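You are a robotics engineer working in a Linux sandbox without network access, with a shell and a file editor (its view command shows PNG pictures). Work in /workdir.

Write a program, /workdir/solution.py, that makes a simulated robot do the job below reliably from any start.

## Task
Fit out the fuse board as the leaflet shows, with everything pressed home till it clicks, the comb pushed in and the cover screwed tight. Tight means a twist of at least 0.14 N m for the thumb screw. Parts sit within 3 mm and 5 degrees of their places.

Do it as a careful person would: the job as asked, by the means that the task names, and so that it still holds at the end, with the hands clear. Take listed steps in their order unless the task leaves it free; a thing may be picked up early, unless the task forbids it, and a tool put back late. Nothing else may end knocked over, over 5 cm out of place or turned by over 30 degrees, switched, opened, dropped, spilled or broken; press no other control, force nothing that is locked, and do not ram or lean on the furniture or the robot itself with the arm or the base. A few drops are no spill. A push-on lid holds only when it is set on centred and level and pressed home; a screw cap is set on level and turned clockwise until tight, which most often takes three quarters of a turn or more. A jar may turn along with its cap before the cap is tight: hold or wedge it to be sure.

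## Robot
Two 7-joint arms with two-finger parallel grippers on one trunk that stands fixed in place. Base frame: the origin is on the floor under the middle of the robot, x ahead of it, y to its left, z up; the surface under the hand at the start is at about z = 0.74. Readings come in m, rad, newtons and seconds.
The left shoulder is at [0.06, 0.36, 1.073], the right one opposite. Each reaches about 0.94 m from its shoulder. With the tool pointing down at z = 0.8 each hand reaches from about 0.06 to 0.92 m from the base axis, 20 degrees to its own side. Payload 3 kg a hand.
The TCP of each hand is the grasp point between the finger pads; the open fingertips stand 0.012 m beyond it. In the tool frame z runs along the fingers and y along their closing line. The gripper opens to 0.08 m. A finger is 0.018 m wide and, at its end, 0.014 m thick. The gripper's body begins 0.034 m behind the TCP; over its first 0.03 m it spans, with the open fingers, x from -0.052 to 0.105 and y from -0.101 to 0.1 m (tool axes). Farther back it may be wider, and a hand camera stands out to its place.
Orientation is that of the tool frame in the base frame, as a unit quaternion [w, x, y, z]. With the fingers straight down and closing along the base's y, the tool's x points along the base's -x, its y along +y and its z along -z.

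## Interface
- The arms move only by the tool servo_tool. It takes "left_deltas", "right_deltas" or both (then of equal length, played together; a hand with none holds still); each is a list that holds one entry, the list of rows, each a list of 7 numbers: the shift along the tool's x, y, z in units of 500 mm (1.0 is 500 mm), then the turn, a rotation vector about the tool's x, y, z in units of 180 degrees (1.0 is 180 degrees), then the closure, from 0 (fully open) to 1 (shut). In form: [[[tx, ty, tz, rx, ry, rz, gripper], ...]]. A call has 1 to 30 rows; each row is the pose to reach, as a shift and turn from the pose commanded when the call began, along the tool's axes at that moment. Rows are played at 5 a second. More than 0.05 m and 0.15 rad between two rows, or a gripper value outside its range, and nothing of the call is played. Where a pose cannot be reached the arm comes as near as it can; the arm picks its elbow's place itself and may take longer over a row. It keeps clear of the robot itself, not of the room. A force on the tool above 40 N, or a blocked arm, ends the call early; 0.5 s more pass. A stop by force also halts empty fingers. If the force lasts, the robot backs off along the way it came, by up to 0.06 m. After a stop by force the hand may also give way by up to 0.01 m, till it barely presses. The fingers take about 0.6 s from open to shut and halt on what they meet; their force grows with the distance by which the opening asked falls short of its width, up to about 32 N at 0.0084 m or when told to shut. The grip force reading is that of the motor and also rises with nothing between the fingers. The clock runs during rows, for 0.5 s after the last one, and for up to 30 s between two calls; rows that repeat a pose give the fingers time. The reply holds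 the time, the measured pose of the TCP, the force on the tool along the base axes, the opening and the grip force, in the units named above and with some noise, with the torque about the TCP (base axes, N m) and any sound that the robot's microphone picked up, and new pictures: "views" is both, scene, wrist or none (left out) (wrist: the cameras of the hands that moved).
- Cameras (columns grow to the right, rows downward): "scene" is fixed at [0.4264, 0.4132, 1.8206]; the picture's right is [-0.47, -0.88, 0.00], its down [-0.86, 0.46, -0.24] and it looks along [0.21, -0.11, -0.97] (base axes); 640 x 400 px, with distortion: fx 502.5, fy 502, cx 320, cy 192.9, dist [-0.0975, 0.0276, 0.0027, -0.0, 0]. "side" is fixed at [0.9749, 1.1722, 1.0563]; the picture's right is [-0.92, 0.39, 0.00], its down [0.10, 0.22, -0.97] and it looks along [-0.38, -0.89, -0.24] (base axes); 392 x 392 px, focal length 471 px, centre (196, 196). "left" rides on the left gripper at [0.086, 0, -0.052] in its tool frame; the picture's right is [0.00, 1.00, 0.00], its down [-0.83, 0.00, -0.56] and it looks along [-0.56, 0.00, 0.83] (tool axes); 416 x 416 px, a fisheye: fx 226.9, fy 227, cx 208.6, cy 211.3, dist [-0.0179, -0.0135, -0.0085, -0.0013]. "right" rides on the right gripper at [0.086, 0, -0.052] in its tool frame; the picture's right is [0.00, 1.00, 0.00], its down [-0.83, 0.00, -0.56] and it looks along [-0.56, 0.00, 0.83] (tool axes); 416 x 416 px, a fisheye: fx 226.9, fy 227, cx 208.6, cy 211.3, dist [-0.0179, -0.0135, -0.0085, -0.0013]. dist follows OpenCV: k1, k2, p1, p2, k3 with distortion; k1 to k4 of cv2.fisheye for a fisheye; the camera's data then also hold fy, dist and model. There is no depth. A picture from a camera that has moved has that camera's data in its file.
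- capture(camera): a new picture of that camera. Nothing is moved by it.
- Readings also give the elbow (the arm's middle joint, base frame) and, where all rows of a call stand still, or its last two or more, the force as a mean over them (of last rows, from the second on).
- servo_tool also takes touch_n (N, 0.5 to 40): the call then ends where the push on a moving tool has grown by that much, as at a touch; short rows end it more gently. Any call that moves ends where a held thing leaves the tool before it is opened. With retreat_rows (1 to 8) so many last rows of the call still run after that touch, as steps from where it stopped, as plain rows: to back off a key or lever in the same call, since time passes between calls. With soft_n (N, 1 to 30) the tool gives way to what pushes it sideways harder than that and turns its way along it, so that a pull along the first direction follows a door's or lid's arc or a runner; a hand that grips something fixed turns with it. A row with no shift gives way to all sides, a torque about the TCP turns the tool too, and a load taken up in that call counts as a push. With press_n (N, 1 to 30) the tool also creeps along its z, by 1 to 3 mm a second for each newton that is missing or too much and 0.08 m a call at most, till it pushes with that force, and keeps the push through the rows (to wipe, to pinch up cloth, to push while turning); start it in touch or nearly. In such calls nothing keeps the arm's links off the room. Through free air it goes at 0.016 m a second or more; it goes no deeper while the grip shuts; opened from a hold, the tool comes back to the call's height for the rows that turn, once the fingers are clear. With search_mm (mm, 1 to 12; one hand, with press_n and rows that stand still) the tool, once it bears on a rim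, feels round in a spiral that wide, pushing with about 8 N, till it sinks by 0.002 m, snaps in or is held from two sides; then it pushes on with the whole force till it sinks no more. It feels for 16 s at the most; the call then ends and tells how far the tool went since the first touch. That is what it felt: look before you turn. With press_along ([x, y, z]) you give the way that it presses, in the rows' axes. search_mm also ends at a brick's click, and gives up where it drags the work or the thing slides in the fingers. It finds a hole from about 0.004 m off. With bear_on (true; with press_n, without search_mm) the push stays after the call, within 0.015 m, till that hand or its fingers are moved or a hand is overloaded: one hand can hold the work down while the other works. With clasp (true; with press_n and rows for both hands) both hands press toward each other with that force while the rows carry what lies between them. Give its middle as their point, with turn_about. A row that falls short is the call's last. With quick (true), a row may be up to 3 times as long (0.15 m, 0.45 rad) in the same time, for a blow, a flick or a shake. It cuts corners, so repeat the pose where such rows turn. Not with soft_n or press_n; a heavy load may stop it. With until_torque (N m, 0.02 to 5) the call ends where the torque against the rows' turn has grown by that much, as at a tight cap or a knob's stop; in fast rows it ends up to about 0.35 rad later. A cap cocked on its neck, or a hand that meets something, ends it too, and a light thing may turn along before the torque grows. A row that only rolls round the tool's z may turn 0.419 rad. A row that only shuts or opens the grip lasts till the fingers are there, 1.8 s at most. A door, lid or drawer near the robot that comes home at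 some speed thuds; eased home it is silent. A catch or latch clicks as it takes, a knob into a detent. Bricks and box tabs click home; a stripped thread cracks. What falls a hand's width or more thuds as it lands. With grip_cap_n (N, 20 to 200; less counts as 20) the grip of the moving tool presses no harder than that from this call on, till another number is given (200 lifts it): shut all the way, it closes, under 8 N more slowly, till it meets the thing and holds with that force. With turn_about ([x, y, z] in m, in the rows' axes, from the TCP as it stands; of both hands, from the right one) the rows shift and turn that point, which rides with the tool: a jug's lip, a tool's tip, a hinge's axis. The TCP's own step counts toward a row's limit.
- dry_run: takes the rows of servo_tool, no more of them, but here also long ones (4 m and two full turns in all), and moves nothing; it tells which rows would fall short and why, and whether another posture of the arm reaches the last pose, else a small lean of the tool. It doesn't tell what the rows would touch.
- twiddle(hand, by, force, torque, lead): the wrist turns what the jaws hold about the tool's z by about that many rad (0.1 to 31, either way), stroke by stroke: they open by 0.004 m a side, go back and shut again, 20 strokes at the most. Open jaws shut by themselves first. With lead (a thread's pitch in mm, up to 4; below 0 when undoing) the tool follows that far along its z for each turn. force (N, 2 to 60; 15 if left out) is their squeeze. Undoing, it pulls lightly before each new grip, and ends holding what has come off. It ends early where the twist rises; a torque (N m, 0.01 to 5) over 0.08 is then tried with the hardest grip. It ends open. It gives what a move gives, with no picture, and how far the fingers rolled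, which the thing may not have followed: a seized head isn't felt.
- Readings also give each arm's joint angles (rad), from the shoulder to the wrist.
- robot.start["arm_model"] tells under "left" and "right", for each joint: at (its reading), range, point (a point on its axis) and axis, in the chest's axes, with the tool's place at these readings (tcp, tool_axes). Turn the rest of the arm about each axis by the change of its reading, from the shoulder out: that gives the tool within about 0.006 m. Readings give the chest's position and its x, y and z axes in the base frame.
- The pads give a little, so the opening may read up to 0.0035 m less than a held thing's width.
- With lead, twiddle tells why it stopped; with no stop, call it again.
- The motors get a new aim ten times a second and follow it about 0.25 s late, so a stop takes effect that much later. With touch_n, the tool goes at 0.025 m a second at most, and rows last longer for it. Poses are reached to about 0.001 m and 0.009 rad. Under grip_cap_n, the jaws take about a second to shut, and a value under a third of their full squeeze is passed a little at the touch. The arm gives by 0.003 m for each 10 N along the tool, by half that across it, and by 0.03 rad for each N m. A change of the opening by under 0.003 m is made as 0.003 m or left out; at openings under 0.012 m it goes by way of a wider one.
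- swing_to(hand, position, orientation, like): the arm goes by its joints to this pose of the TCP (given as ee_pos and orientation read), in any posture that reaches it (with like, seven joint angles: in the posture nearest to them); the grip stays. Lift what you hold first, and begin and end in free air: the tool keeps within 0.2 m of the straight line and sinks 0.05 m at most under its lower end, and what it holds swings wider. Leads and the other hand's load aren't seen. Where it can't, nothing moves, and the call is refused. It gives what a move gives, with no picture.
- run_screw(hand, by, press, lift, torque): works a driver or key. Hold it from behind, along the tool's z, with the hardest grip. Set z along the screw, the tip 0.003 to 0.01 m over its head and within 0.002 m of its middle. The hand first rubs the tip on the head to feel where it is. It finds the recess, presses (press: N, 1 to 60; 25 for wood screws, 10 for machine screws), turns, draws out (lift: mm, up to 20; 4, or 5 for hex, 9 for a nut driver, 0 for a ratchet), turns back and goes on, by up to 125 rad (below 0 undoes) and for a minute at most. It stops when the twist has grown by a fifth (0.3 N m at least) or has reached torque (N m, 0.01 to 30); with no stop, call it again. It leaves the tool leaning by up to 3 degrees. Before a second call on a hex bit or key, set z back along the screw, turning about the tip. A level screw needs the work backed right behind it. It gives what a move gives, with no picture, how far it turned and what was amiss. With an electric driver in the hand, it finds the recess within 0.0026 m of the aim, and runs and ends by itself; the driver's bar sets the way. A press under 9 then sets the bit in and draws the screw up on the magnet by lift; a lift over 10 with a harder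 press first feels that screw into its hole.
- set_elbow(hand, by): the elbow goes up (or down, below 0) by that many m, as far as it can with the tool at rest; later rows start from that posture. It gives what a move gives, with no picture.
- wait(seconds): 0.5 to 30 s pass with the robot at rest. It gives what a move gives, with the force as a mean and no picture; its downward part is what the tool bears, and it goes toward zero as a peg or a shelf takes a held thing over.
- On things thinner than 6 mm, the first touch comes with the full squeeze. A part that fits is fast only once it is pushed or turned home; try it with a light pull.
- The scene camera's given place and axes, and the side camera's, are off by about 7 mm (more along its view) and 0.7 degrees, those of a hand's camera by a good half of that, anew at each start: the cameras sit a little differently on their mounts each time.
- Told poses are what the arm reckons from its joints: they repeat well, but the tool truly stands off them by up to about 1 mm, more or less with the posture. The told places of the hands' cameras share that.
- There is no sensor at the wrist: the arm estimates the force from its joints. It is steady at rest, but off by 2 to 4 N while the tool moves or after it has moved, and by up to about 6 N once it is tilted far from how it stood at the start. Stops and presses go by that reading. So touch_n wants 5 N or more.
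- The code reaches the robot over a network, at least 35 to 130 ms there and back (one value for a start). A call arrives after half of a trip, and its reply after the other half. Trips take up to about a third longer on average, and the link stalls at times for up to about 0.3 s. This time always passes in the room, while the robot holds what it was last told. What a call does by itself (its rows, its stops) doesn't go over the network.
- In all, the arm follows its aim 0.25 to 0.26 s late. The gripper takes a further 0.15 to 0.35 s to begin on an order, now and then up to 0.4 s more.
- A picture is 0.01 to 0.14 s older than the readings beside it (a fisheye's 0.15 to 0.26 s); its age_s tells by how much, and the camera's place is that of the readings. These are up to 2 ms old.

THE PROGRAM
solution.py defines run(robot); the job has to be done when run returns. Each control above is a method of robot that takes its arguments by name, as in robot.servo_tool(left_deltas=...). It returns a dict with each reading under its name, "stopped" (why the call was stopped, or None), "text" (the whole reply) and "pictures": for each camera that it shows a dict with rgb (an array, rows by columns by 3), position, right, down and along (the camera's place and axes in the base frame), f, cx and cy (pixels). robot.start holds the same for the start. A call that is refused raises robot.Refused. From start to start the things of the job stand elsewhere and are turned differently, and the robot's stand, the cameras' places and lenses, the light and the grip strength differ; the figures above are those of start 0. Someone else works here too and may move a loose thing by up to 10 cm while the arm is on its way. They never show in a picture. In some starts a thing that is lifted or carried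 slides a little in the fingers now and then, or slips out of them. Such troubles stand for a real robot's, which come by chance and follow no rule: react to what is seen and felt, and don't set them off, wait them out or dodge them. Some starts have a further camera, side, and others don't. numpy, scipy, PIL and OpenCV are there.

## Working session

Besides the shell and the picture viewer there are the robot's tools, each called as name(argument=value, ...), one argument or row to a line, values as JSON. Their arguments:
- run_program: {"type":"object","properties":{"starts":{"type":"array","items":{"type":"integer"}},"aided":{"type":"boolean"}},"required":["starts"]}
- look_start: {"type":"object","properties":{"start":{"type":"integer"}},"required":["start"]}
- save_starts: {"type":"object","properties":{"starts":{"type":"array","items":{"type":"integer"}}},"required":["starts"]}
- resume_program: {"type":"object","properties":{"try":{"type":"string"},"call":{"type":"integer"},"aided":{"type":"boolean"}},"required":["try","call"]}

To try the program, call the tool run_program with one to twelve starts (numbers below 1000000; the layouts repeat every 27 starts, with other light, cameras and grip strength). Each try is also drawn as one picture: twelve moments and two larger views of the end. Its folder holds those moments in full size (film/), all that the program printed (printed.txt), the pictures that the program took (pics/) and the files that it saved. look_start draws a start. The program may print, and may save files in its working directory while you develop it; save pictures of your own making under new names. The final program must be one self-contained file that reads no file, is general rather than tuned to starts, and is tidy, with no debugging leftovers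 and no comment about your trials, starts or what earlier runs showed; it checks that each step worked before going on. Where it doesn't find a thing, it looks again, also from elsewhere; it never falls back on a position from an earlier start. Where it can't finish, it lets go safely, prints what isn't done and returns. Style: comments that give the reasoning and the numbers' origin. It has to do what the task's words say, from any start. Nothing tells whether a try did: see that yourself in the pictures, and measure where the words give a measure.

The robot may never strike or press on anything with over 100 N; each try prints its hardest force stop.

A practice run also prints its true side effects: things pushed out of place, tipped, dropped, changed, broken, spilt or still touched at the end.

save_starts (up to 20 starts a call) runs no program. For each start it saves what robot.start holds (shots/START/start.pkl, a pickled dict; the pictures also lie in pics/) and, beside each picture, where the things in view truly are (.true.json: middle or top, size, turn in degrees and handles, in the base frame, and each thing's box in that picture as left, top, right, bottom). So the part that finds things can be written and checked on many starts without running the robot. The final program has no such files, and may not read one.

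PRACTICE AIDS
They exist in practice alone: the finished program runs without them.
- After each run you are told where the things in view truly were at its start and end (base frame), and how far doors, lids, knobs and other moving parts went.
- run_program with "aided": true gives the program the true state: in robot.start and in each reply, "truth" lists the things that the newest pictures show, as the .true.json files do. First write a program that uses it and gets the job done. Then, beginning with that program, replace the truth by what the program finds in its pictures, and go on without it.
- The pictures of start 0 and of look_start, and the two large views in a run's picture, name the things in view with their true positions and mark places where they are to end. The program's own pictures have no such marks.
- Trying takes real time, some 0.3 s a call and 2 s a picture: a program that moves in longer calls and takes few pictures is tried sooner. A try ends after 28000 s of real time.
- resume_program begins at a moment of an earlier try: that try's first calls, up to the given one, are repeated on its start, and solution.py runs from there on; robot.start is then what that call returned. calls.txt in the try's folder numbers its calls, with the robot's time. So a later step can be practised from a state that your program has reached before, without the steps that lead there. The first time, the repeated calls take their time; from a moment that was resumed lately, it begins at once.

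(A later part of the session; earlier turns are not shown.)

```bash
cd /workdir && cat src/65_kit.py
```

```text
# --------------------------------------------------------------------------------------
# The parts: where they go, and where they can be held.
# --------------------------------------------------------------------------------------

# Points all over a finger's pad, in the tool frame.
PAD = np.array([(x, 0, z) for x in np.linspace(-7.5, 7.5, 6) for z in np.linspace(-6.5, 10.5, 9)]) * MM
HALF_TURNS = [spin(), spin(z=np.pi), spin(y=np.pi), spin(x=np.pi)]


def shift_mm(x=0.0, y=0.0, z=0.0):
    return shift(x * MM, y * MM, z * MM)


def tipped(angle, edge):
    """Tips a part toward the box's front by this many degrees, about its foot's edge at this y."""
    return shift_mm(y=edge) @ spin(x=angle * DEG) @ shift_mm(y=-edge)


class Faces:
    """Two opposite faces of a part, across an axis: those of a block, given in millimetres."""

    def __init__(self, axis, *extents, turn=0.0, cost=0.0):
        self.low, self.high = np.transpose(extents) * MM
        self.frame, self.cost = spin(z=turn), cost
        self.closing = self.frame[:3, axis]
        self.width = self.high[axis] - self.low[axis]
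        middle, half = (self.low + self.high) / 2, (self.high - self.low) / 2
        # Places for the TCP: dense near the borders, where the depth of the grip is decided.
        outward = [np.r_[0, h / 3, h * 0.6, h + np.array([-8, -5, -2, 1, 3.5, 6.5, 8.5]) * MM].clip(0) for h in half]
        offsets = [np.unique(np.round(np.r_[-d, d] / (0.5 * MM))) * 0.5 * MM for d in outward]
        offsets[axis] = [0]
        self.points = apply(self.frame, middle + np.array(list(itertools.product(*offsets))))

    def axes(self, ahead, side, lean):
        """The axes of a tool that closes on the faces and is leant from the direction nearest to `ahead`."""
        along, closing = unit(ahead - (ahead @ self.closing) * self.closing), side * self.closing
        return np.c_[np.cross(closing, along), closing, along] @ spin(y=lean)[:3, :3]

    def costs(self, axes, shape):
        """For a tool with these axes at each of the places: low if much of its pad is on the faces,
        and if its fingers stay clear of what stands out beyond them, like a flange."""
        pad = (self.points[:, None] + PAD @ axes.T) @ self.frame[:3, :3]
        contact = ((pad > self.low) & (pad < self.high)).all(2).mean(1)
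        beyond = abs((shape.points - self.points[0]) @ self.closing) - self.width / 2
        points = (shape.points[(beyond > 0.7 * MM) & (beyond < 30 * MM)] - self.points[:, None]) @ axes
        clearance = np.maximum(abs(points[..., 0]) - 9 * MM, points[..., 2] - 12 * MM).min(1, initial=1)
        costs = 3 * (1 - np.sqrt(contact)) + 4 * (contact < 0.15) + np.maximum(0, 3 * MM - clearance) / (2 * MM)
        return np.where((contact > 0.1) & (clearance > 0.8 * MM), costs, np.inf)


class Thing:
    loose = False  # whether it may be taken out of the way
    lies = FACES[:1]  # the ways in which it can lie on a flat top

    def __init__(self, name, shape):
        self.name, self.shape = name, shape
        self.pose = None  # in the base frame; None while it is not known
        self.guess = None  # while it is lost: the pose at which to look for it first
        self.not_at = []  # places where it was looked for in vain

    def middle(self):
        return apply(self.guess if self.pose is None else self.pose, self.shape.middle)

    def lose(self, why):
        """Forgets the pose, and gives the Setback to raise."""
        self.guess, self.pose, self.not_at = self.pose, None, []
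        return Setback(f"the {self.name} {why}")


class Part(Thing):
    """A thing to be fitted. `seat` is its place in the box; lengths here are in millimetres."""

    loose = True
    lies = FACES
    slants = slants(90)  # the ways in which it can lean on something
    turns = HALF_TURNS[:1]  # about its middle, that leave it the same
    keyed = True  # whether its turn about the vertical matters
    clicks = True
    resting = 0, 0, 1.5  # from its seat, where it stays when it is put in but not yet pushed home
    leeway = 2.5, 2.5, 2.5  # around the way from there to the seat
    askew = 5  # degrees by which it may seem to be off there
    entries = [(0, spin())]  # cost and pose, counted from there, where it may be let go
    poise = 5  # that high above, it is still clear of all that it could catch on
    aside = 0  # it comes down that far to the right, clear of its neighbour
    rests = [(0, spin())]  # cost and turn of each way to set it down from which it can be fitted
    lendable = True  # whether there is room on it for both hands

    def __init__(self, name, kind, shape, box, seat, faces):
        super().__init__(name, shape)
        self.kind, self.box, self.seat, self.faces = kind, box, shift_mm(*seat), faces
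        middle = shift(z=shape.middle[2])
        self.twins = [middle @ turn @ inverse(middle) for turn in self.turns]
        self.home = False
        self.drags = 0  # since it was last gripped
        self.stopovers = 0  # how often it has been set down on its way
        self.balked = False  # it has met something on its way down to the bench
        self.tried = []  # tool poses at which it could not be gripped or put down

    def place(self):
        """Where it rests in the box, in the base frame."""
        return self.box.pose @ self.seat @ shift_mm(*self.resting)

    def offset(self):
        """The part's pose in the frame of its seat, for the twin that fits best."""
        T = inverse(self.box.pose @ self.seat) @ self.pose
        return max((T @ twin for twin in self.twins), key=np.trace)

    def is_in_place(self):
        offset, half = self.offset(), np.array(self.resting) / 2
        straight = np.arccos(min(offset[2, 2], 1)) < self.askew * DEG and (not self.keyed or abs(heading(offset)) < self.askew * DEG)
        way_off = (apply(offset, self.shape.middle) - self.shape.middle) / MM
        return straight and (abs(way_off - half) < abs(half) + self.leeway).all()

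    def failures(self, tool):
        """How often things went wrong with the tool at about this pose."""
        return sum(distance < self.shape.radius + 0.01 and angle < 15 * DEG
                   for distance, angle in (apart(T, tool) for T in self.tried))

    def join_box(self):
        """The part is home: from now on it is a piece of the box, and helps to measure it."""
        box = self.box
        box.shape = Shape(box.shape.solids + [shifted(s, self.seat[:3, 3]) for s in self.shape.solids], 4)
        self.home, self.pose, self.guess = True, None, None


# `thumb` is how the fingertips press a part: the height, the tool's turn, and the opening.

class Bar(Part):
    turns = HALF_TURNS[:2]
    thumb = 24, 90, 36
    # Upright, the hand's body often meets the leaflet. A bar that is let go tipped by less
    # than 28 degrees falls back onto its foot.
    entries = [(angle / 7, tipped(angle, -6)) for angle in (0, 6, 11, 16, 20)]

    def __init__(self, name, colour, box, x):
        faces = [Faces(1, span(0, 85), span(0, 12), (0, 15)), Faces(2, span(0, 80), span(0, 8.2), (0, 22.5))]
        super().__init__(name, name, bar_shape(colour), box, (x, 66, 4), faces)


class Plate(Part):
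    turns = HALF_TURNS
    clicks = False
    resting, leeway = (0, 0, 0), (2.5, 2.5, 12)
    thumb = 25.5, 90, 16
    poise = 28
    # Held by its ends, it goes in until the fingertips are just above the wall.
    entries = [(height / 20, shift_mm(z=height)) for height in (0.5, 8, 11, 14)]

    def __init__(self, name, box, x):
        faces = [Faces(axis, span(0, 64), span(0, 11), (0, 25.5)) for axis in range(3)]
        super().__init__(name, "plate", plate_shape(), box, (x, 93.5, 8.5), faces)


class Breaker(Part):
    thumb = 49.3, 0, 51
    poise, aside = 7.5, 3

    def __init__(self, name, colour, box, first, ways=1):
        xs = span(0, ways * PITCH - 0.35)
        faces = [Faces(1, xs, span(0, 44.85), (49.3, 67.4)), Faces(0, xs, span(0, 82), (5.5, 49.3), cost=1),
                 Faces(0, xs, span(0, 44.85), (30, 67.4), cost=1)]
        faces += [Faces(2, xs, span(side * 31.7, 18.6), (0, 49.3), cost=1) for side in SIDES]
        seat = way(first + (ways - 1) / 2), 0, 5.8
        super().__init__(name, (colour, ways), breaker_shape(colour, ways), box, seat, faces)


class Comb(Part):
    turns = HALF_TURNS[::2]
    lies = FACES + [spin(x=-35 * DEG), spin(x=-145 * DEG)]  # the last two: on the tips of its pins
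    clicks = False
    # It is laid on the ribs where a finger still fits between its spine and the breakers.
    resting = 0, -22.5, 0
    entries = [(angle / 10, shift_mm(z=0.3) @ tipped(angle, -10.1)) for angle in (5, 10, 15)]

    def __init__(self, box):
        faces = [Faces(axis, span(0, 123.5), (-10.1, -2.4), (0, 16)) for axis in (1, 2)]
        super().__init__("comb", "comb", comb_shape(), box, (way(7), -38.6, 25.4), faces)


class Cover(Part):
    lies, slants = FACES[:1], slants(700)[:36]  # it is too flat to turn over: up to 26 degrees
    clicks = lendable = False
    resting, poise = (0, 0, 0), 33

    def __init__(self, box):
        faces = [Faces(0, span(side * 118.85, 11.7), span(0, 42), (31, 47)) for side in SIDES]
        super().__init__("cover", "cover", cover_shape(), box, (0, 0, 33.5), faces)


class Plug(Part):
    turns = HALF_TURNS[:2]
    thumb = 17, 0, 10
    resting, poise, aside = (0, 0, 1), 7, 3

    def __init__(self, name, box, number):
        xs = span(0, 17.1)
        faces = [Faces(1, xs, span(0, 44.5), (7, 17)), Faces(1, xs, span(0, 51.6), (0, 17), cost=1),
                 Faces(0, xs, span(0, 44.5), (0, 17), cost=0.5), Faces(2, xs, span(0, 44.5), (0, 17))]
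        super().__init__(name, "plug", plug_shape(), box, (way(number), 0, 59.5), faces)


class Screw(Part):
    turns = [spin(z=k * np.pi / 3) for k in range(6)]
    lies = FACES[:3]  # the knob outweighs the shank, so on its side it lies level
    keyed = clicks = lendable = False
    resting, poise = (0, 0, 4.2), 14  # on the start of its thread, which is six turns of 0.7 mm long
    leeway, askew = (5, 5, 4), 25  # only the knob shows, and at that height it can only be in its hole
    # It cannot be stood up on the bench, so a stopover only gives it another place and heading.
    rests = [(5 + abs(angle - 90) / 25, spin(x=angle * DEG) @ turn) for turn in turns for angle in (60, 90, 112)]

    def __init__(self, name, box, corner):
        faces = [Faces(0, span(0, 19.8), span(0, 14), (18.8, 30.4), turn=k * np.pi / 6) for k in range(6)]
        super().__init__(name, "screw", screw_shape(), box, (*corner, 49.4), faces)
        self.turned = 0  # rad, in its thread


def leaflet_order(box):
    """The parts in the order of the leaflet's ten steps."""
    singles = enumerate(("yellow", "blue", "grey", "grey", "red", "green"), 5)
    return [Bar("neutral bar", "blue", box, -52), Bar("earth bar", "green", box, 52),
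            Plate("left entry plate", box, -50), Plate("right entry plate", box, 50),
            Breaker("main switch", "red", box, 1, 2), Breaker("residual current switch", "blue", box, 3, 2),
            *(Breaker(f"{colour} breaker {number}", colour, box, number) for number, colour in singles),
            Comb(box), Cover(box),
            *(Plug(f"blanking plug {number}", box, number) for number in (11, 12)),
            *(Screw(f"thumb screw {number}", box, corner) for number, corner in enumerate(CORNERS, 1))]
```

```bash
cd /workdir && cat src/75_plan.py
```

```text
# --------------------------------------------------------------------------------------
# Choosing grips.
# --------------------------------------------------------------------------------------

LEANS = np.array([0, -10, 10, -20, 20, -32, 32, -45, 45, -58, 58]) * DEG
ROLLS = 0, -10, 10, -20, 20  # degrees
PLAYS = (7 * MM, 0), (4 * MM, 0.3), (2.5 * MM, 0.8), (1.5 * MM, 2.5)  # between an open finger and its part, with the cost
TIGHT = 1 * MM  # the hand is placed to within that
# It goes down by touch, so at a pinch it may brush past things, and its fingertips may come to rest on them.
PINCH = dict(tight=0.25 * MM, graze=1.75 * MM)
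BACK = shift(z=-0.14)  # from this far back, a hand can roll without touching the other one
# Costs are in one currency: 1 is about as bad as leaning the tool by 25 degrees.
REGRIP = 4  # for setting a part down on its way, to take it another way round
BLOCKER = 5  # for first taking another part out of the way
HANDOVER = 8  # for lending a part to the right hand, to take it back another way round

# `grasp` is the tool in the part's frame, once the fingers have rolled the part by `roll`.
# `target` is the pose that it can then be brought to.
Hold = collections.namedtuple("Hold", "cost grasp width opening roll target blocker", defaults=[None] * 6)


def lean_cost(axes):
    """For a tool with these axes: upright is best, and the fingers have to close sideways."""
    lean = np.arccos(np.clip(-axes[..., 2, 2], -1, 1))
    return np.where((lean < 60 * DEG) & (abs(axes[..., 2, 1]) < 0.6), (lean / (30 * DEG)) ** 2 + 0.5 * lean, np.inf)


def reach_cost(scene, tool):
    """For the arm's posture at this pose and on the way down to it."""
    postures = [scene.arm.posture(T) for T in (tool, scene.above(tool))]
    if any(joints is None for joints in postures):
        return np.inf
    # The forearm and the wrist, about 65 mm in radius, have to stay clear of the things too.
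    elbow, wrist = scene.arm.forward(postures[0])[1][3:5]
    links = np.linspace(elbow, wrist, 8)
    near = scene.solids() if links[:, 2].min() < scene.cruise() + 0.065 else [(scene.leaflet.shape, scene.leaflet.pose)]
    if min(links[:, 2].min() - BENCH, *(s.distances(apply(inverse(T), links)).min() for s, T in near)) < 0.065:
        return np.inf
    return 4 * max(0, 0.8 - min(joints[3] for joints in postures))


class Room:
    """The room for the hand among some things. The loose ones, but for one, could be taken away.

    The hand has to stay `tight` from them, less the depth by which it may graze them from above.
    """

    def __init__(self, things, but=None, tight=TIGHT, graze=0):
        self.least = tight - graze
        self.loose = [t for t in things if t.loose and t is not but]
        self.levels = [(Relief([(t.shape, t.pose) for t in some], gap), cost) for some, gap, cost in (
            ([t for t in things if t is not but], 3.5 * MM, 1), (things, tight, BLOCKER),
            ([t for t in things if t not in self.loose], tight, np.inf))]

    def costs(self, opening, axes, places):
        hand = hand_shape(round(opening / MM))
        costs = np.zeros(len(places))
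        for relief, cost in self.levels:
            open_ = np.flatnonzero(costs > 0) if cost > BLOCKER else np.arange(len(places))
            costs[open_[relief.headroom(hand, axes, places[open_]) < self.least]] = cost
        return costs

    def cost(self, opening, tool):
        return self.costs(opening, tool[:3, :3], tool[None, :3, 3])[0]

    def blocker(self, opening, tool):
        """The loose thing that is most in the way of the hand at this pose, if any."""
        if self.cost(opening, tool) < BLOCKER:
            return None
        hand = hand_shape(round(opening / MM))
        return min(self.loose, key=lambda t: Relief([(t.shape, t.pose)], TIGHT).headroom(
            hand, tool[:3, :3], tool[None, :3, 3])[0])


def approaches(part, T, rolls=(0,)):
    """For a part at this pose, per direction of the tool: its axes, the part's width, places with
    their costs, and the roll. Central and upright grips cost least, and one that has failed more.

    Closing fingers can roll a thin part by a few degrees, so the hand need not be square to it.
    """
    up = T[2, :3]
    for faces, side, lean in itertools.product(part.faces, SIDES, LEANS):
        axes, middle = faces.axes(-up, side, lean), shift(*faces.points.mean(0))
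        lever = np.linalg.norm(np.cross(faces.points - part.shape.middle, up), axis=1)
        costs = faces.cost + faces.costs(axes, part.shape) + (lever - lever.min()) / (15 * MM)
        usable = np.isfinite(costs)
        for angle in rolls if faces.width < 25 * MM else (0,):
            roll = middle @ spin(*angle * DEG * unit(np.cross(faces.closing, up))) @ inverse(middle)
            tool = T @ roll @ pose(part.shape.middle, axes)
            cost = abs(angle) / 6 + lean_cost(tool[:3, :3])
            if usable.any() and np.isfinite(cost):
                yield axes, faces.width, faces.points[usable], costs[usable] + cost + 2 * part.failures(tool), roll


def seats(part):
    """(cost, pose) of each way in which the part may be let go at its place."""
    return [(cost, part.place() @ entry @ twin) for cost, entry in part.entries for twin in part.twins]


def on_spot(shape, spot, turn):
    """The pose of a shape that is turned this way and touches the bench, with its middle over the spot."""
    T = pose(spot, turn[:3, :3]) @ shift(*-shape.middle)
    return shift(z=BENCH - apply(T, shape.corners)[:, 2].min()) @ T


def stopovers(scene, part, rests):
    """(cost, pose) of the part on the bare bench, in each of several (cost, turn) and on two spots:
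    well clear of all things, far from the edge, easy to reach, and near where it is."""
    bench, shape, size = scene.bench, part.shape, (scene.bench.SIZE,) * 2
    free = Relief(scene.solids(part) + scene.reserved, bench.STEP).at(bench.points) == 0
    # The leaflet hides what is behind it.
    free &= apply(inverse(scene.leaflet.pose), bench.points)[:, 1] < 0
    maps = np.float32(np.dstack([ndimage.distance_transform_edt(free.reshape(size)) * bench.STEP, bench.room.reshape(size)]))
    reach = np.linalg.norm(bench.points[:, :2] - scene.arm.points[0, :2], axis=1)
    effort = 0.7 * np.maximum(abs(reach - 0.58) - 0.14, 0) + 0.06 * np.linalg.norm(bench.points - part.middle(), axis=1)
    targets = []
    for (cost, rest), quarter in itertools.product(rests, range(4)):
        turn = spin(z=heading(bench.frame) + quarter * np.pi / 2) @ rest
        # For a round part, the point of a stopover is another heading.
        cost += 0 if part.keyed or quarter == part.stopovers % 4 else 1.5
        cells = np.rint(apply(turn, shape.skin[0] - shape.middle)[:, :2] / bench.STEP).astype(int)
        half = abs(cells).max()
        footprint = np.zeros((2 * half + 1,) * 2, np.uint8)
        footprint[tuple((cells + half).T)] = 1
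        clear, room = cv2.erode(maps, footprint).reshape(-1, 2).T
        # The hand's body reaches 0.1 m to the sides.
        worth = np.where(np.minimum(clear, room) > 0, clear.clip(0, 0.1) + 2 * room.clip(0, 0.07) - effort, -np.inf)
        for extra in (0, 0.5):
            if worth.max() > -np.inf:
                spot = bench.points[worth.argmax()]
                targets.append((REGRIP + part.stopovers + cost + extra, on_spot(shape, spot, turn)))
                worth[np.linalg.norm(bench.points - spot, axis=1) < 0.08] = -np.inf
    return targets


def anywhere(scene, part):
    """The stopovers of a part that only has to be out of the way: it may lie on any side."""
    return stopovers(scene, part, part.rests + [(3, lie) for lie in part.lies[1:]])


def plan(scene, part, targets, **leeway):
    """The best Hold to bring a part to one of several (cost, pose). If there is none, its cost is endless."""
    if not part.keyed:
        # A round part can be gripped at any turn: one pair of its faces is set level and square to the arm.
        axis, reach = part.pose[:3, 2], part.pose[:3, 3] - scene.arm.points[0]
        across = unit(np.cross(axis, reach if abs(axis[2]) > 0.95 else UP))
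        part.pose = pose(part.pose[:3, 3], np.c_[across, np.cross(axis, across), axis])
    ways = list(approaches(part, part.pose, ROLLS))
    here, there = Room(scene.known(), part, **leeway), Room(scene.known(part), **leeway)

    @functools.cache
    def pick(i):
        """Per place of a direction: its cost with the room around it, and the best opening."""
        axes, width, points, costs, roll = ways[i]
        T = part.pose @ roll
        if reach_cost(scene, T @ pose(points[costs.argmin()], axes)) == np.inf:
            return costs + np.inf, None
        where = T[:3, :3] @ axes, apply(T, points)
        openings = np.minimum([width + 2 * play for play, _ in PLAYS], 0.08)
        room = np.array([here.costs(opening, *where) + extra for opening, (_, extra) in zip(openings, PLAYS)])
        # On their way to the faces, the fingers may not meet anything either.
        return costs + np.maximum(room.min(0), there.costs(openings[-1], *where)), openings[room.argmin(0)]

    best = Hold(np.inf)
    extras, turns = np.array([extra for extra, _ in targets]), np.array([T[:3, :3] for _, T in targets])
    bounds = np.array([costs.min() + extras + lean_cost(turns.reshape(-1, 3, 3) @ axes) for axes, _, _, costs, _ in ways])
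    for i, k in zip(*np.unravel_index(bounds.argsort(None), (len(ways), len(targets)))):
        least = bounds[i, k]
        if least >= best.cost - 0.2:
            break
        (axes, width, points, plain, roll), (costs, openings), T = ways[i], pick(i), targets[k][1]
        costs = costs + least - plain.min()
        hopeful = np.flatnonzero(costs < best.cost)
        if len(hopeful):
            costs = costs[hopeful] + there.costs(width + 2 * LET_GO, T[:3, :3] @ axes, apply(T, points[hopeful]))
            j = hopeful[costs.argmin()]
            grasp = pose(points[j], axes)
            if costs.min() < best.cost:
                cost = costs.min() + reach_cost(scene, part.pose @ roll @ grasp) + reach_cost(scene, T @ grasp)
                if cost < best.cost:
                    best = Hold(cost, grasp, width, openings[j], roll, T)
    if best.grasp is None:
        return best
    tool = part.pose @ best.roll @ best.grasp
    return best._replace(blocker=here.blocker(best.opening, tool) or there.blocker(best.width + 2 * PLAYS[-1][0], tool)
                         or there.blocker(best.width + 2 * LET_GO, best.target @ best.grasp))


def gaps(opening, axes, places, shape, T):
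    """How far a hand with these axes stays from a shape at T, at each of the places."""
    hand, there = hand_shape(round(opening / MM)), inverse(T)
    mine = apply(there, places[:, None] + hand.points[::3] @ axes.T)
    its = (apply(T, shape.points[::3]) - places[:, None]) @ axes
    return np.minimum(*(s.distances(points.reshape(-1, 3)).min(0).reshape(len(places), -1).min(1)
                        for s, points in ((shape, mine), (hand, its))))


def beside(part, ways, *others):
    """The cheapest Hold, of ways like those of `approaches`, that leaves room for the other hand
    in each of these Holds. Both hands come from above, so they point 75 to 145 degrees apart."""
    best = Hold(np.inf)
    for axes, width, points, costs in sorted(ways, key=lambda way: way[3].min()):
        if all(np.cos(146 * DEG) < axes[:, 2] @ other.grasp[:3, 2] < np.cos(74 * DEG) for other in others):
            opening = min(width + 2 * PLAYS[0][0], 0.08)
            hands = [(hand_shape(round(other.opening / MM)), other.grasp, 3 * TIGHT) for other in others]
            for shape, T, least in hands + [(part.shape, np.eye(4), 0)]:
                points, costs = points[costs < best.cost], costs[costs < best.cost]
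                if len(costs):
                    gap = gaps(opening, axes, points, shape, T) - least
                    costs = np.where(gap > 0, costs + np.maximum(0, 3 * MM - gap) / (3 * MM), np.inf)
            if len(costs) and costs.min() < best.cost:
                best = Hold(costs.min(), pose(points[costs.argmin()], axes), width, opening)
    return best


def final_ways(scene, part):
    """Like `approaches`, for the grips with which the part can be put in its place."""
    room, ways = Room(scene.known(part)), []
    for extra, T in seats(part):
        for axes, width, points, costs, _ in approaches(part, T):
            crowding = room.costs(width + 2 * LET_GO, T[:3, :3] @ axes, apply(T, points))
            if crowding.min() < BLOCKER:
                points, costs = points[crowding < BLOCKER], (costs + crowding)[crowding < BLOCKER]
                ways.append((axes, width, points, costs + extra + reach_cost(scene, T @ pose(points[costs.argmin()], axes))))
    return sorted(ways, key=lambda way: way[3].min())


def plan_loan(scene, part, first):
    """The right hand's best Hold on a part that the left hand has in one Hold and needs in another."""
    ways = []
    for faces, side, turn in itertools.product(part.faces, SIDES, np.arange(0, 360, 22.5)):
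        axes = faces.axes(np.roll(faces.closing, 1), side, turn * DEG)
        lever = np.linalg.norm(faces.points - part.shape.middle, axis=1)
        ways.append((axes, faces.width, faces.points, faces.costs(axes, part.shape) + lever / (50 * MM)))
    best, least = Hold(np.inf), beside(part, ways, first).cost
    for axes, width, points, costs in final_ways(scene, part):
        if least + costs.min() < best.cost - 0.5:
            last = Hold(costs.min(), pose(points[costs.argmin()], axes), width, min(width + 2 * PLAYS[0][0], 0.08))
            loan = beside(part, ways, first, last)
            if loan.cost + last.cost < best.cost:
                best = loan._replace(cost=loan.cost + last.cost)
    return best


def open_spot(scene):
    """A point over the bench with room all round. Both arms are at ease half a metre ahead, and
    what falls from there has to land on the bench."""
    points, leaflet = scene.bench.points + (scene.cruise() + 0.1 - BENCH) * UP, scene.leaflet
    return points[np.argmax(scene.bench.margin(points).clip(-1, 0.15) - 0.5 * np.linalg.norm(points[:, :2] - (0.5, 0), axis=1)
                            + leaflet.shape.distances(apply(inverse(leaflet.pose), points))[0].clip(0, 0.22))]


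def meeting(scene, left, right):
    """A pose of a part over the bench at which hands with these grasps lean toward each other."""
    spot = open_spot(scene)
    down, across = unit(left[:3, 2] + right[:3, 2]), unit(right[:3, 2] - left[:3, 2])
    level = pose(turn=[np.cross(down, across), across, -down]) @ shift(*-(left[:3, 3] + right[:3, 3]) / 2)
    relief = Relief(scene.solids(), 5 * MM)
    for tilt, yaw in itertools.product((0, 15, -15, 30, -30), (0, -25, 25)):
        T = shift(*spot) @ spin(z=yaw * DEG) @ spin(y=tilt * DEG) @ level
        if all(arm.posture(tool) is not None and relief.headroom(hand_shape(80), tool[:3, :3], tool[None, :3, 3])[0] > 5 * MM
               for arm, grasp in ((scene.arm, left), (scene.helper, right)) for tool in (T @ grasp, T @ grasp @ BACK)):
            return T
    raise NoWay("the hands cannot meet")


def grip_room(scene, part, steps, play, tight):
    """For the part after each of the steps: the hand's headroom in the roomiest grip, up to 4 mm."""
    relief = Relief([(t.shape, t.pose) for t in scene.known() if not t.loose], tight)
    best = np.full(len(steps), -np.inf)
    for axes, width, points, costs, roll in approaches(part, part.pose, ROLLS):
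        T = part.pose @ roll
        places = apply(T, points)
        places = places[np.argsort(costs - places[:, 2] / MM)[:3]]
        if scene.arm.posture(pose(places[0], T[:3, :3] @ axes)) is not None:
            hand, cramped = hand_shape(round((width + 2 * play) / MM)), np.flatnonzero(best < 4 * MM)
            room = relief.headroom(hand, T[:3, :3] @ axes, (steps[cramped, None] + places).reshape(-1, 3))
            best[cramped] = np.maximum(best[cramped], room.reshape(-1, len(places)).max(1))
    return np.minimum(best, 4 * MM)


def plan_drag(scene, part):
    """For a part that cannot be gripped: a pose of the shut fingers on its top, a step toward a place
    where the hand has more room, and the headroom there."""
    shape, T, hand = part.shape, part.pose, hand_shape(0)
    others, own = Relief(scene.solids(part), 0.25 * MM), Relief([(shape, T)], 0.25 * MM)
    # It may slide along what it touches, but it cannot climb.
    ways = COMPASS @ spin(z=heading(scene.box.pose))[:3, :3].T
    paths = np.arange(0, 33)[:, None] * 5 * MM * ways[:, None]
    headroom = others.headroom(shape, T[:3, :3], T[:3, 3] + paths.reshape(-1, 3)).reshape(len(ways), -1)
    free = np.minimum.accumulate(headroom, 1) > min(headroom[0, 0], 0) - 1.5 * MM
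    free &= scene.bench.margin(part.middle() + paths) > min(shape.radius, scene.bench.margin(part.middle()))
    steps = paths[free & np.isin(np.arange(33), (1, 2, 3, 4, 7, 11, 16, 23, 32))]
    rooms = grip_room(scene, part, steps, 4 * MM, TIGHT)
    if not (rooms > 0).any():
        rooms = grip_room(scene, part, steps, PLAYS[-1][0], PINCH["tight"]) - 4 * MM
    top = apply(T, shape.skin[0])
    top = top[top[:, 2] - BENCH > own.at(top) - 2.5 * MM][:80]
    # A little chance is mixed in, so that a drag that did nothing is not just repeated.
    worth = rooms - 0.02 * abs(np.linalg.norm(steps, axis=1) - 35 * MM) + scene.chance.uniform(0, MM, len(steps))
    others = Relief(scene.solids(part), TIGHT)
    for k in np.argsort(-worth)[:20]:
        for lean, yaw in itertools.product(LEANS[:9], range(0, 360, 30)):
            axes = (spin(z=heading(scene.box.pose) + yaw * DEG) @ DOWN @ spin(y=lean))[:3, :3]
            places = top - own.headroom(hand, axes, top)[:, None] * UP
            for share in np.linspace(0, 1, 7):
                places = places[others.headroom(hand, axes, places + share * steps[k]) > 2 * MM]
            if len(places):
                tool = pose(min(places, key=lambda p: np.linalg.norm((p - part.middle())[:2])), axes)
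                if reach_cost(scene, tool) + reach_cost(scene, shift(*steps[k]) @ tool) < np.inf:
                    return tool, steps[k], rooms[k]
    return None, None, -np.inf
```

```bash
cd /workdir && cat src/80_job.py
```

```text
# --------------------------------------------------------------------------------------
# The job. Each step starts from what is known now, so a setback only costs a few more steps.
# --------------------------------------------------------------------------------------

STEPS = 60  # for one part, before the job is given up; three are enough when all goes well
PUSH = 30  # N; the task says that push fits take up to about 25
# N m. Tight is 0.14, but the arm's estimate scatters by 0.1: the first stop only tells that the collar
# is down. After it, the screw is turned on till the pads slip on the knob or the second is reached.
SNUG, FIRM = 0.2, 0.4
THREAD_PITCH = 0.7  # mm
ROOMY = 60 * MM  # with that much turning room, the leaflet is no longer what is in the way of a grip
EMPTY = 1.5 * MM  # an opening under that holds nothing: the thinnest thing is a pin of 2.6 mm


class Job(Scene):
    def __init__(self, robot):
        super().__init__(robot)
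        self.loans = 0  # how often the part has been handed over since it was last picked up

    def work(self):
        for _ in range(2):
            if self.bench is None:
                self.attempt(self.survey)
        for part in self.parts if self.bench else []:
            for _ in range(STEPS):
                if not part.home:
                    self.attempt(self.step, part)
            if not part.home:
                return
            note("HOME", part.name, save=self)

    def attempt(self, step, *arguments):
        """Notes what the hands still hold, brings them apart and above the things, and takes a step."""
        try:
            if self.held and self.arm.opening < EMPTY:
                self.held.pose = self.arm.pose @ self.in_hand
                self.held.lose("has slipped out")
                self.held = None
            if self.lent and self.helper.opening < EMPTY:
                self.lent.pose = self.helper.pose @ self.in_helper
                self.lent.lose("has slipped out")
                self.lent = None
            if self.held and self.arm.clicked:
                self.let_go(self.arm.pose @ self.in_hand)
            self.part_hands()
            self.rise()
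            if not self.lent:
                # The job can go on from awkward postures too.
                with contextlib.suppress(Setback, self.robot.Refused):
                    self.park_helper()
                    self.untwist()
            step(*arguments)
        except (Setback, self.robot.Refused) as setback:
            print(f"Setback: {setback}")
        except (ValueError, IndexError) as error:
            # Pictures or plans that leave nothing to choose from are no reason to stop with a part in the hand.
            print(f"Setback: {error!r}")
            note("EXCEPTION", trace=traceback.format_exc()[-700:].replace("\n", " | "))

    def step(self, part):
        if self.lent:
            self.take_back(self.lent)
        elif self.box.pose is None:
            self.find_again(self.box)
        elif self.held:
            self.deliver(self.held is part and self.stalls < 2)
        elif part.pose is None:
            self.find_again(part)
        elif lost := [p for p in self.missing() if p.guess is not None]:
            # Where it lies, it could be in the way. If it does not show now, its turn will come.
            self.review(lost[0].middle())
            lost[0].guess = None
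        elif isinstance(part, Screw) and self.turning_room(self.box.pose) < 8 * MM:
            self.slide_box(18 * MM)
        elif part.is_in_place() and self.stalls < 2:
            self.finish(part)
        else:
            self.fetch(part)

    def stand_clear(self):
        """Sets down what the hands may still hold, and takes them well away from the work."""
        def unload():
            if self.lent:
                self.put_away(self.lent)
            elif self.held:
                self.deliver(False)

        for _ in range(4):
            if self.lent or self.held:
                self.attempt(unload)
        self.attempt(self.rise, OVER_LEAFLET)

    # Fetching

    def is_in_box(self, part):
        return (abs(apply(inverse(self.box.pose), part.middle())[:2]) < self.box.shape.high[:2]).all()

    def fetch(self, part):
        """Picks up the part or, where another one is in the way, that one."""
        others = [p for p in self.known(part) if p.loose]
        strays = [p for p in others if self.is_in_box(p)]
        if strays:
            mover = strays[0]
            hold = plan(self, mover, anywhere(self, mover))
        else:
            alike = [p for p in others if p.kind == part.kind and not self.is_in_box(part)]
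            mover, hold = part, self.easiest([part] + alike)
        self.reserved = []
        self.take(mover, hold)

    def take(self, mover, hold):
        """Picks up a part with this Hold or, if others are in the way of it, the outermost of those."""
        for _ in range(3):
            if hold.blocker:
                hand = hand_shape(round(hold.opening / MM))
                self.reserved += [(hand, T @ hold.grasp) for T in (mover.pose @ hold.roll, hold.target)]
                mover = hold.blocker
                hold = plan(self, mover, anywhere(self, mover))
        if hold.grasp is None:
            hold = plan(self, mover, anywhere(self, mover), **PINCH)
        note("plan", mover.name, hold=hold.width and (round(float(hold.cost), 1), mm(hold.grasp), round(hold.opening * 1e3), round(apart(hold.roll, np.eye(4))[1] / DEG), hold.blocker and hold.blocker.name))
        if hold.grasp is None or hold.blocker or len(mover.tried) > 2:
            return self.free(mover)
        if isinstance(mover, Cover) and not self.is_in_box(mover):
            # It will hide the box. Seen from where the hand will then be, the errors of arm and camera cancel.
            self.measure(self.box, self.look_from([mover.place() @ hold.grasp]))
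        tool = mover.pose @ hold.roll @ hold.grasp
        try:
            self.pick(mover, hold)
        except Setback:
            mover.tried.append(tool)
            raise

    def easiest(self, alike):
        """Of parts that are alike, the first one swaps with the easiest. Returns its Hold."""
        part, holds = alike[0], []
        for other in alike:
            hold = plan(self, other, seats(part))
            if hold.cost > REGRIP:
                # For a handover, it is enough if the part can be lifted as it lies.
                lifted = [(HANDOVER, other.pose)] if other.lendable else []
                hold = plan(self, other, seats(part) + stopovers(self, other, other.rests) + lifted)
            holds.append(hold)
        hold, other = min(zip(holds, alike), key=lambda pair: pair[0].cost)
        part.pose, other.pose, part.tried, other.tried = other.pose, part.pose, other.tried, part.tried
        return hold._replace(blocker=other) if hold.blocker is part else hold

    def pick(self, part, hold):
        arm, views, planned, grasp = self.arm, [], part.pose, hold.roll @ hold.grasp
        arm.set_opening(hold.opening)
        self.travel(self.above(part.pose @ grasp))
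        for height in (25 * MM, 0):
            views.append(self.look())
            self.measure(part, views)
            if np.linalg.norm(apply(planned, part.shape.middle) - part.middle()) > 6 * MM:
                return  # too far off for the room that was planned with
            if self.descend(shift(z=height) @ part.pose @ grasp) > 2.5 * MM:
                raise part.lose("is not as free as it seemed")
        if not arm.seize(hold.width):
            raise part.lose("did not come between the fingers")
        self.held, self.in_hand, part.tried = part, inverse(hold.grasp), []
        self.stalls = self.loans = part.drags = 0

    def free(self, part):
        """Makes room round a part that cannot be gripped: it is wiped out of its corner with the
        fingertips or, if that gains too little near the leaflet, the box is drawn away from there."""
        tool, step, room = plan_drag(self, part)
        note("drag", part.name, tool=None if tool is None else mm(tool), step=None if tool is None else step * 1e3, room=room * 1e3)
        near = apply(inverse(self.leaflet.pose), part.middle())[1] > -0.13
        if near and (room < 2 * MM or part.drags > 2) and self.turning_room(self.box.pose) < ROOMY:
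            return self.slide_box(self.turning_room(self.box.pose) + 40 * MM)
        part.drags += 1
        if tool is None:
            raise part.lose("is out of the hand's reach where it seems to be")
        arm = self.arm
        arm.set_opening(0)
        try:
            self.travel(self.above(tool))
            # An early touch is on something else or, if that happens again, on a part that lies otherwise.
            if self.descend(shift(z=-6 * MM) @ tool, 6) < (6 + 6 * min(part.drags, 3)) * MM:
                arm.wipe(step)
                part.pose = shift(*step) @ part.pose
        finally:
            part.lose("has been dragged")
            part.tried = []

    # Turning a part round between the hands

    def part_hands(self):
        """Takes the hand that has no part away from the other one."""
        spare, other = (self.arm, self.helper) if self.lent else (self.helper, self.arm)
        offset = apply(inverse(spare.pose), other.pose[:3, 3])
        if np.linalg.norm(offset) < 0.13:
            spare.release()
            spare.follow([spare.pose @ shift(z=offset[2]) @ BACK])

    def park_helper(self):
        """The idle right hand waits on its own side."""
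        helper = self.helper
        rest = shift(*helper.points[0, :2], OVER_LEAFLET) @ shift(0.3, -0.1) @ DOWN
        if apart(helper.pose, rest)[0] > 0.05:
            helper.follow([shift(z=OVER_LEAFLET - helper.pose[2, 3]) @ helper.pose])
            helper.swing(rest)

    def untwist(self):
        """The arm picks its elbow's place itself, and lets it creep aside till a joint is at its limit.
        With the upper arm upright, as in a handover, the shoulder may even flip over."""
        if 0.7 < abs(self.arm.joints[2]) < 1.3:
            self.arm.lift_elbow()
        if abs(self.arm.joints[2]) > 1.3 and self.bench:
            goal = self.viewpoint(open_spot(self), 0.22, 0)
            self.travel(goal)
            self.arm.swing(goal)

    def lend(self, part, loan):
        """Lets the right hand take the held part."""
        helper, grasp = self.helper, inverse(self.in_hand)
        self.loans += 1
        T = meeting(self, grasp, loan.grasp)
        self.travel(T @ grasp)
        self.look()
        helper.set_opening(loan.opening)
        helper.move(*helper.route(T @ loan.grasp @ BACK))
        helper.move(T @ loan.grasp, touch_n=10)
        if not helper.seize(loan.width):
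            raise Setback(f"the {part.name} did not come between the right hand's fingers")
        self.lent, self.in_helper, self.held, self.stalls = part, inverse(loan.grasp), None, 0

    def take_back(self, part):
        """Takes the part from the right hand with a grip that fits its place."""
        arm, helper, grasp = self.arm, self.helper, inverse(self.in_helper)
        hold = beside(part, final_ways(self, part), Hold(0, grasp, opening=helper.opening + MM + 2 * LET_GO))
        note("take back", hold=hold.width and (round(float(hold.cost), 1), mm(hold.grasp), round(hold.opening * 1e3)))
        self.stalls += 1
        if hold.grasp is None or self.stalls > 3:
            return self.put_away(part)
        planned, views = meeting(self, hold.grasp, grasp), []
        arm.set_opening(hold.opening)
        self.travel(planned @ hold.grasp @ BACK)
        helper.move(*helper.route(planned @ grasp))
        things = self.solids() + [(hand_shape(round(helper.opening / MM)), helper.pose)]
        for back in (70 * MM, 28 * MM, 0):
            views.append(self.look())
            search = Search(views, things)
            T, _ = self.find_held(search, part.shape, helper.pose, helper.pose @ self.in_helper, LENT)
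            merit = search.merit(part.shape, T)
            note("lent", merit=merit, moved=mm(inverse(planned @ hold.grasp) @ T @ hold.grasp))
            snap(views, part.shape, T, things)
            if merit < FOUND:
                raise Setback(f"the {part.name} does not show in the right hand")
            self.in_helper = inverse(helper.pose) @ T
            distance, angle = apart(planned @ hold.grasp, T @ hold.grasp)
            if distance > 5 * MM or angle > 6 * DEG:
                return  # too far off for the room that was planned with
            arm.move(T @ hold.grasp @ shift(z=-back), touch_n=10)
        if not arm.seize(hold.width):
            raise Setback(f"the {part.name} did not come between the fingers")
        self.held, self.in_hand, self.lent, self.stalls = part, inverse(hold.grasp), None, 0

    def put_away(self, part):
        """The right hand, upright, sets down what the left one cannot take back."""
        helper, room = self.helper, Room(self.known())
        part.pose = helper.pose @ self.in_helper
        for _, T in sorted(stopovers(self, part, [(0, DOWN @ self.in_helper)]), key=lambda target: target[0]):
            tool = T @ inverse(self.in_helper)
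            if helper.posture(tool) is not None and room.cost(helper.opening + MM + 2 * LET_GO, tool) < BLOCKER:
                self.rise(OVER_LEAFLET)
                self.travel(self.viewpoint(self.arm.points[0] + (0.3, 0.1, 0), OVER_LEAFLET - BENCH, 0))
                helper.move(*helper.route(shift(z=helper.pose[2, 3] - tool[2, 3]) @ tool))
                helper.follow([shift(z=-3 * MM) @ tool], touch_n=6)
                helper.release()
                part.pose, self.lent, self.stalls = T, None, 0
                raise part.lose("could not be taken back, and has been set down")
        raise NoWay("the right hand has no place to set the part down")

    # Delivering

    def deliver(self, into_box):
        """Takes the held part to its place or, if this grip does not allow that, to where it can get another."""
        part, arm = self.held, self.arm
        part.pose = arm.pose @ self.in_hand
        cost, target = self.best_target(seats(part) if into_box else [])
        fits = cost < np.inf
        if not fits:
            cost, target = self.best_target(stopovers(self, part, part.rests))
        if not fits and cost > HANDOVER and into_box and part.lendable and self.loans < 3:
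            loan = plan_loan(self, part, Hold(0, inverse(self.in_hand), opening=arm.opening + MM + 2 * LET_GO))
            note("loan", hold=loan.width and (round(float(loan.cost), 1), mm(loan.grasp), round(loan.opening * 1e3)))
            if loan.grasp is not None:
                return self.lend(part, loan)
        if not fits and (target is None or not into_box):
            # As a last resort it is set down just as it hangs under the upright hand.
            target = self.best_target(anywhere(self, part) + stopovers(self, part, [(10, DOWN @ self.in_hand)]))[1]
        if target is None:
            raise NoWay(f"there is no place to set the {part.name} down")
        try:
            if fits:
                self.insert(part, inverse(self.box.pose) @ target)
            else:
                self.set_down(part, target)
        except NoWay:
            part.tried.append(target @ inverse(self.in_hand))
            self.stalls += 1
            raise

    def best_target(self, targets):
        """The cheapest of several (cost, pose) for the part as it is held, with the hand's cost added."""
        room = Room(self.known(), tight=0.3 * MM)
        best = np.inf, None
        for cost, T in targets:
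            tool = T @ inverse(self.in_hand)
            cost += lean_cost(tool[:3, :3]) + 2 * self.held.failures(tool)
            if cost < best[0]:
                crowding = room.cost(self.arm.opening + MM + 2 * LET_GO, tool)
                cost += np.inf if crowding >= BLOCKER else crowding + reach_cost(self, tool)
                if cost < best[0]:
                    best = cost, T
        return best

    def let_go(self, T):
        """Opens the fingers a little. The part is expected to come to rest at this pose."""
        self.held.pose, self.held = T, None
        self.arm.release()
        self.rise()

    def set_down(self, part, T):
        tool = T @ inverse(self.in_hand)
        self.travel(self.above(tool))
        self.look()
        early = self.descend(shift(z=-3 * MM) @ tool, 6) > 8 * MM
        if early and not part.balked:
            part.balked = True
            self.reserved.append((part.shape, T))
            raise Setback(f"something is in the way of the {part.name}")
        T = self.arm.pose @ self.in_hand
        note("set down", part.name, at=mm(T))
        # It tips over onto the face that is nearest to the bench.
        lie = max(part.lies, key=lambda lie: lie[2, :3] @ T[2, :3])
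        tilt = Rotation.align_vectors([UP], [T[:3, :3] @ lie[2, :3]])[0].as_matrix()
        self.let_go(on_spot(part.shape, apply(T, part.shape.middle) * (1, 1, 0), pose(turn=tilt) @ T))
        self.stalls, part.stopovers, part.balked = 0, part.stopovers + 1, False
        # If it is early in two places, the part hangs lower in the fingers than it seems.
        if early or np.trace(tilt) < 2.99:
            part.lose("may have tipped over")

    def insert(self, part, entry):
        """Lowers the held part to `entry`, a pose in the box's frame, and lets it go there."""
        arm, box = self.arm, self.box

        def tool(x, z):
            return box.pose @ shift(x, 0, z) @ entry @ inverse(self.in_hand)

        def proud():
            return apply(arm.pose @ self.in_hand, part.shape.middle)[2] - apply(box.pose @ entry, part.shape.middle)[2]

        fall = apply(box.pose @ entry, part.shape.corners)[:, 2].min() - part.place()[2, 3]
        self.travel(self.above(tool(part.aside * MM, 0)))
        views = []
        for x in (part.aside * MM, 0):
            views.append(self.look())
            if not isinstance(part, Cover):
                self.measure(box, views)
            # On the step to the side it may meet its neighbour a little early, which is a good guide.
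            if self.descend(tool(x, part.poise * MM - fall)) > 3 * MM:
                raise self.stall(part)
        self.descend(tool(0, 0 if fall > 2 * MM else -4 * MM), 6)
        note("lowered", proud=proud() * 1e3, entry=mm(inverse(part.seat) @ entry), at=mm(inverse(part.place()) @ arm.pose @ self.in_hand))
        if proud() > 2.5 * MM:
            self.look()
            arm.feel_round(2.5)
            if isinstance(part, Cover):
                self.look()  # it may have tipped in the fingers instead of sinking
            note("felt", proud=proud() * 1e3, at=mm(inverse(part.place()) @ arm.pose @ self.in_hand))
            if proud() > 2.5 * MM:
                raise self.stall(part)
            if part.aside and not arm.clicked:
                # Feeling round drags the box along, and takes the part along its row.
                self.measure(box, [self.look()])
                self.descend(tool(0, 1.5 * MM))
                self.descend(tool(0, -4 * MM), 6)
        twin = max(part.twins, key=lambda twin: np.trace(inverse(part.seat) @ entry @ twin))
        if part.clicks and apart(entry @ twin, part.seat)[1] < DEG:
            arm.press(PUSH)
            note("pressed", clicked=arm.clicked)
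        if isinstance(part, Cover):
            # Feeling round drags the box along; it now stands under the cover.
            box.pose = shift(*((arm.pose @ self.in_hand)[:3, 3] - part.place()[:3, 3]) * (1, 1, 0)) @ box.pose
        self.let_go(part.place() @ inverse(twin))

    def stall(self, part):
        """Counts a failure to go in. After the second one, the box is looked at from all sides.
        The cover hides the box, so that is set down at once."""
        self.stalls += 1
        if isinstance(part, Cover):
            self.stalls = 2
        elif self.stalls > 1:
            self.box.lose("may not be as it seems")
        return Setback(f"the {part.name} did not go in")

    # Pushing home

    def finish(self, part):
        if isinstance(part, Screw):
            self.tighten(part)
        elif isinstance(part, Comb):
            self.push_comb(part)
        elif isinstance(part, Cover):
            self.check_cover(part)
        elif not self.arm.clicked:
            self.press_home(part)
        part.join_box()
        self.stalls, self.arm.clicked, self.doubted = 0, False, pose()

    def hover(self, tools, opening):
        """Goes above the best of several poses in the box's frame, and returns that one."""
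        room = Room([self.leaflet], tight=0.3 * MM)
        costs = [room.cost(opening, self.box.pose @ T) + reach_cost(self, self.box.pose @ T) for T in tools]
        if min(costs) >= BLOCKER:
            raise NoWay("the hand has no room over the box")
        self.arm.set_opening(opening)
        self.travel(self.above(self.box.pose @ tools[np.argmin(costs)]))
        return tools[np.argmin(costs)]

    def confirm(self, part, T):
        """Looks whether the part is at this pose in the box, and measures both."""
        views = [self.look()]
        part.pose = self.box.pose @ T
        self.measure(self.box, views)
        part.pose = self.box.pose @ T
        self.measure(part, views)
        note("confirm", part.name, offset=mm(part.offset()))
        if not part.is_in_place():
            raise part.lose("is not in its place")

    def press_home(self, part):
        """Presses a part down with the fingertips."""
        arm, box = self.arm, self.box
        height, turn, opening = part.thumb

        def proud():
            return (arm.pose[2, 3] - (box.pose @ tool)[2, 3]) / MM

        T = inverse(box.pose) @ part.pose
        # The fingertips stand 12 mm beyond the TCP.
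        tool = self.hover([part.seat @ shift_mm(part.aside / 2, 0, height + 12) @ spin(z=(turn + half) * DEG) @ DOWN
                           for half in (0, 180)], opening * MM)
        self.confirm(part, T)
        self.descend(shift(z=-5 * MM) @ box.pose @ tool, 6)
        note("touch", tool=mm(inverse(box.pose @ tool) @ arm.pose))
        # If it is felt too high, it stands on the rim of its seat, where a push would do no good.
        if -3 < proud() < part.resting[2] + part.leeway[2]:
            arm.press(PUSH)
        note("fingertips", proud=proud())
        # A part that has clicked unheard lies 1.5 mm lower than one that has not.
        home = arm.clicked or -2 < proud() < (0.5 if part.clicks else 1.5)
        self.rise()
        if not home:
            self.stalls += 1
            raise part.lose("did not go home")

    def push_comb(self, comb):
        """Slides the comb along the ribs till its pins are in the breakers."""
        box = self.box
        T = inverse(box.pose) @ comb.pose
        # One finger goes down behind the comb and the other outside the wall. The hand leans
        # back from the toggles; its finger's outer face is then 34 mm ahead of the TCP.
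        tool = self.hover([shift_mm(way(7), -111, 35) @ spin(x=10 * DEG) @ spin(z=half) @ DOWN for half in (0, np.pi)],
                          40 * MM)
        self.confirm(comb, T)
        if self.descend(box.pose @ tool) > 3 * MM:
            raise comb.lose("is in the finger's way")
        self.descend(box.pose @ shift_mm(y=29) @ tool)
        note("pushed", at=mm(inverse(box.pose @ tool) @ self.arm.pose))
        self.descend(box.pose @ shift_mm(y=23) @ tool)
        self.rise()
        self.confirm(comb, comb.seat)
        if comb.offset()[1, 3] < -1.5 * MM:
            raise Setback("the comb is not fully in")

    def check_cover(self, cover):
        """With the cover counted as a piece of the box, pictures from both ends have to fit it."""
        box, shape = self.box, self.box.shape
        cover.join_box()
        try:
            self.look_at_box()
        except Setback:
            cover.guess = box.guess @ cover.seat
            raise
        finally:
            box.shape, cover.home = shape, False

    # The screws

    def turning_room(self, T):
        """With the box at this pose: the least room of a hand that turns over a corner of it.

        The hand's body sweeps a circle of 108 mm, 118 mm above the bench, that has to miss the
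        leaflet. Upright it reaches 0.8 m from the shoulder.
        """
        corners = apply(T, np.array([(x, y, 118) for x, y in CORNERS]) * MM)
        circle = np.array([spin(z=k * 10 * DEG)[:3, 0] for k in range(36)]) * 108 * MM
        swept = apply(inverse(self.leaflet.pose), (corners[:, None] + circle).reshape(-1, 3))
        reach = np.linalg.norm(corners[:, :2] - self.arm.points[0, :2], axis=1)
        return min(self.leaflet.shape.distances(swept).min(), 0.8 - reach.max())

    def slide_box(self, room):
        """Draws the box the shortest way to where it has this much turning room, or first clears that way."""
        arm, box = self.arm, self.box
        riders = [p for p in self.known() if p.loose and self.is_in_box(p)]
        others = [t for t in self.known(box, *riders)]

        def is_clear(step, relief):
            places = box.pose[:3, 3] + np.linspace(0.5, 1, 4)[:, None] * step[:3, 3]
            return relief.headroom(box.shape, box.pose[:3, :3], places).min() > -MM

        fixed = Relief([(t.shape, t.pose) for t in others if not t.loose or t.shape.radius > 0.1], 3 * MM)
        steps = sorted((shift_mm(x, y) for x, y in itertools.product(range(-150, 151, 5), repeat=2)),
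                       key=lambda T: np.linalg.norm(T[:2, 3]))
        step = next((T for T in steps if self.turning_room(T @ box.pose) > room and is_clear(T, fixed)
                     and self.bench.margin(apply(T @ box.pose, box.shape.corners[:8])).min() > 0), None)
        note("slide", step=None if step is None else mm(step), room=self.turning_room(box.pose) * 1e3)
        if step is None:
            raise Setback("there is no room to move the box")
        self.reserved = [(box.shape, step @ box.pose)]
        for other in others:
            if other.loose and not is_clear(step, Relief([(other.shape, other.pose)], 3 * MM)):
                if (hold := plan(self, other, anywhere(self, other))).grasp is not None:
                    return self.take(other, hold)
        # It is held by the noses of the breakers in the middle or, till they are in, by its front wall.
        filled = any(p.home for p in self.parts if isinstance(p, Breaker) and p.seat[0, 3] > 0)
        place, opening = (shift_mm(z=78.5), 56 * MM) if filled else (shift_mm(75, -93.5, 38), 16 * MM)
        tool = self.hover([place @ spin(z=half) @ DOWN for half in (0, np.pi)], opening)
        self.measure(box, [self.look()])
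        if self.descend(box.pose @ tool) > 2 * MM:
            raise box.lose("is not as free as it seemed")
        arm.grip(0)
        start = arm.pose
        try:
            self.descend(step @ start, 20)
        finally:
            box.pose = arm.pose @ inverse(start) @ box.pose
            box.pose = shift(*box.pose[:2, 3], BENCH) @ spin(z=heading(box.pose))
            for part in riders:
                part.pose = arm.pose @ inverse(start) @ part.pose
            arm.grip(opening)
        self.rise()
        self.look_at_box()

    def tighten(self, screw):
        """Runs a screw down with a light grip, pulls it tight with the hardest, and feels that it is down."""
        arm, box = self.arm, self.box
        top = screw.shape.high[2] / MM

        def to_go():
            return max(0, screw.resting[2] - THREAD_PITCH * screw.turned / (2 * np.pi))

        def tips_at(height):
            """The tool as it stands, with its fingertips so many millimetres above the screw's seat."""
            return shift(z=(box.pose @ screw.seat @ shift_mm(z=height + 12))[2, 3] - arm.pose[2, 3]) @ arm.pose

        def turn(by, torque, force):
            # The hand follows the thread by its force reading, and so creeps up or down in a call.
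            # At this height the pads cover the knob, and end 6 mm above the cover.
            if self.descend(tips_at(21 + to_go())) > 2 * MM:
                raise screw.lose("is in the fingers' way")
            rolled, stopped = arm.twiddle(by, torque, THREAD_PITCH, force)
            screw.turned += rolled
            return stopped

        tool = self.hover([screw.seat @ shift_mm(z=top + 20) @ spin(z=angle * DEG) @ DOWN for angle in range(0, 360, 45)], 28 * MM)
        self.confirm(screw, screw.seat @ shift_mm(z=to_go()))
        self.descend(box.pose @ tool)
        stopped = any(turn(25, SNUG, 15) for _ in range(4))
        turn(3, FIRM, 60)
        arm.follow([tips_at(top + 8)])
        arm.grip(0)
        self.descend(tips_at(top - 4), 6)
        proud = apart(arm.pose, tips_at(top))[0]
        note("knob", proud=(arm.pose - tips_at(top))[2, 3] * 1e3, turned=screw.turned)
        self.rise()
        if proud > 2 * MM:
            self.stalls += not stopped  # one that turns freely is not in its thread, and can be taken out
            raise screw.lose("has not gone down")


def run(robot):
    job = Job(robot)
    job.work()
    job.stand_clear()
    left = [part.name for part in job.parts if not part.home]
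    print("Not done: " + ", ".join(left) if left else "The fuse board is fitted out.")
```

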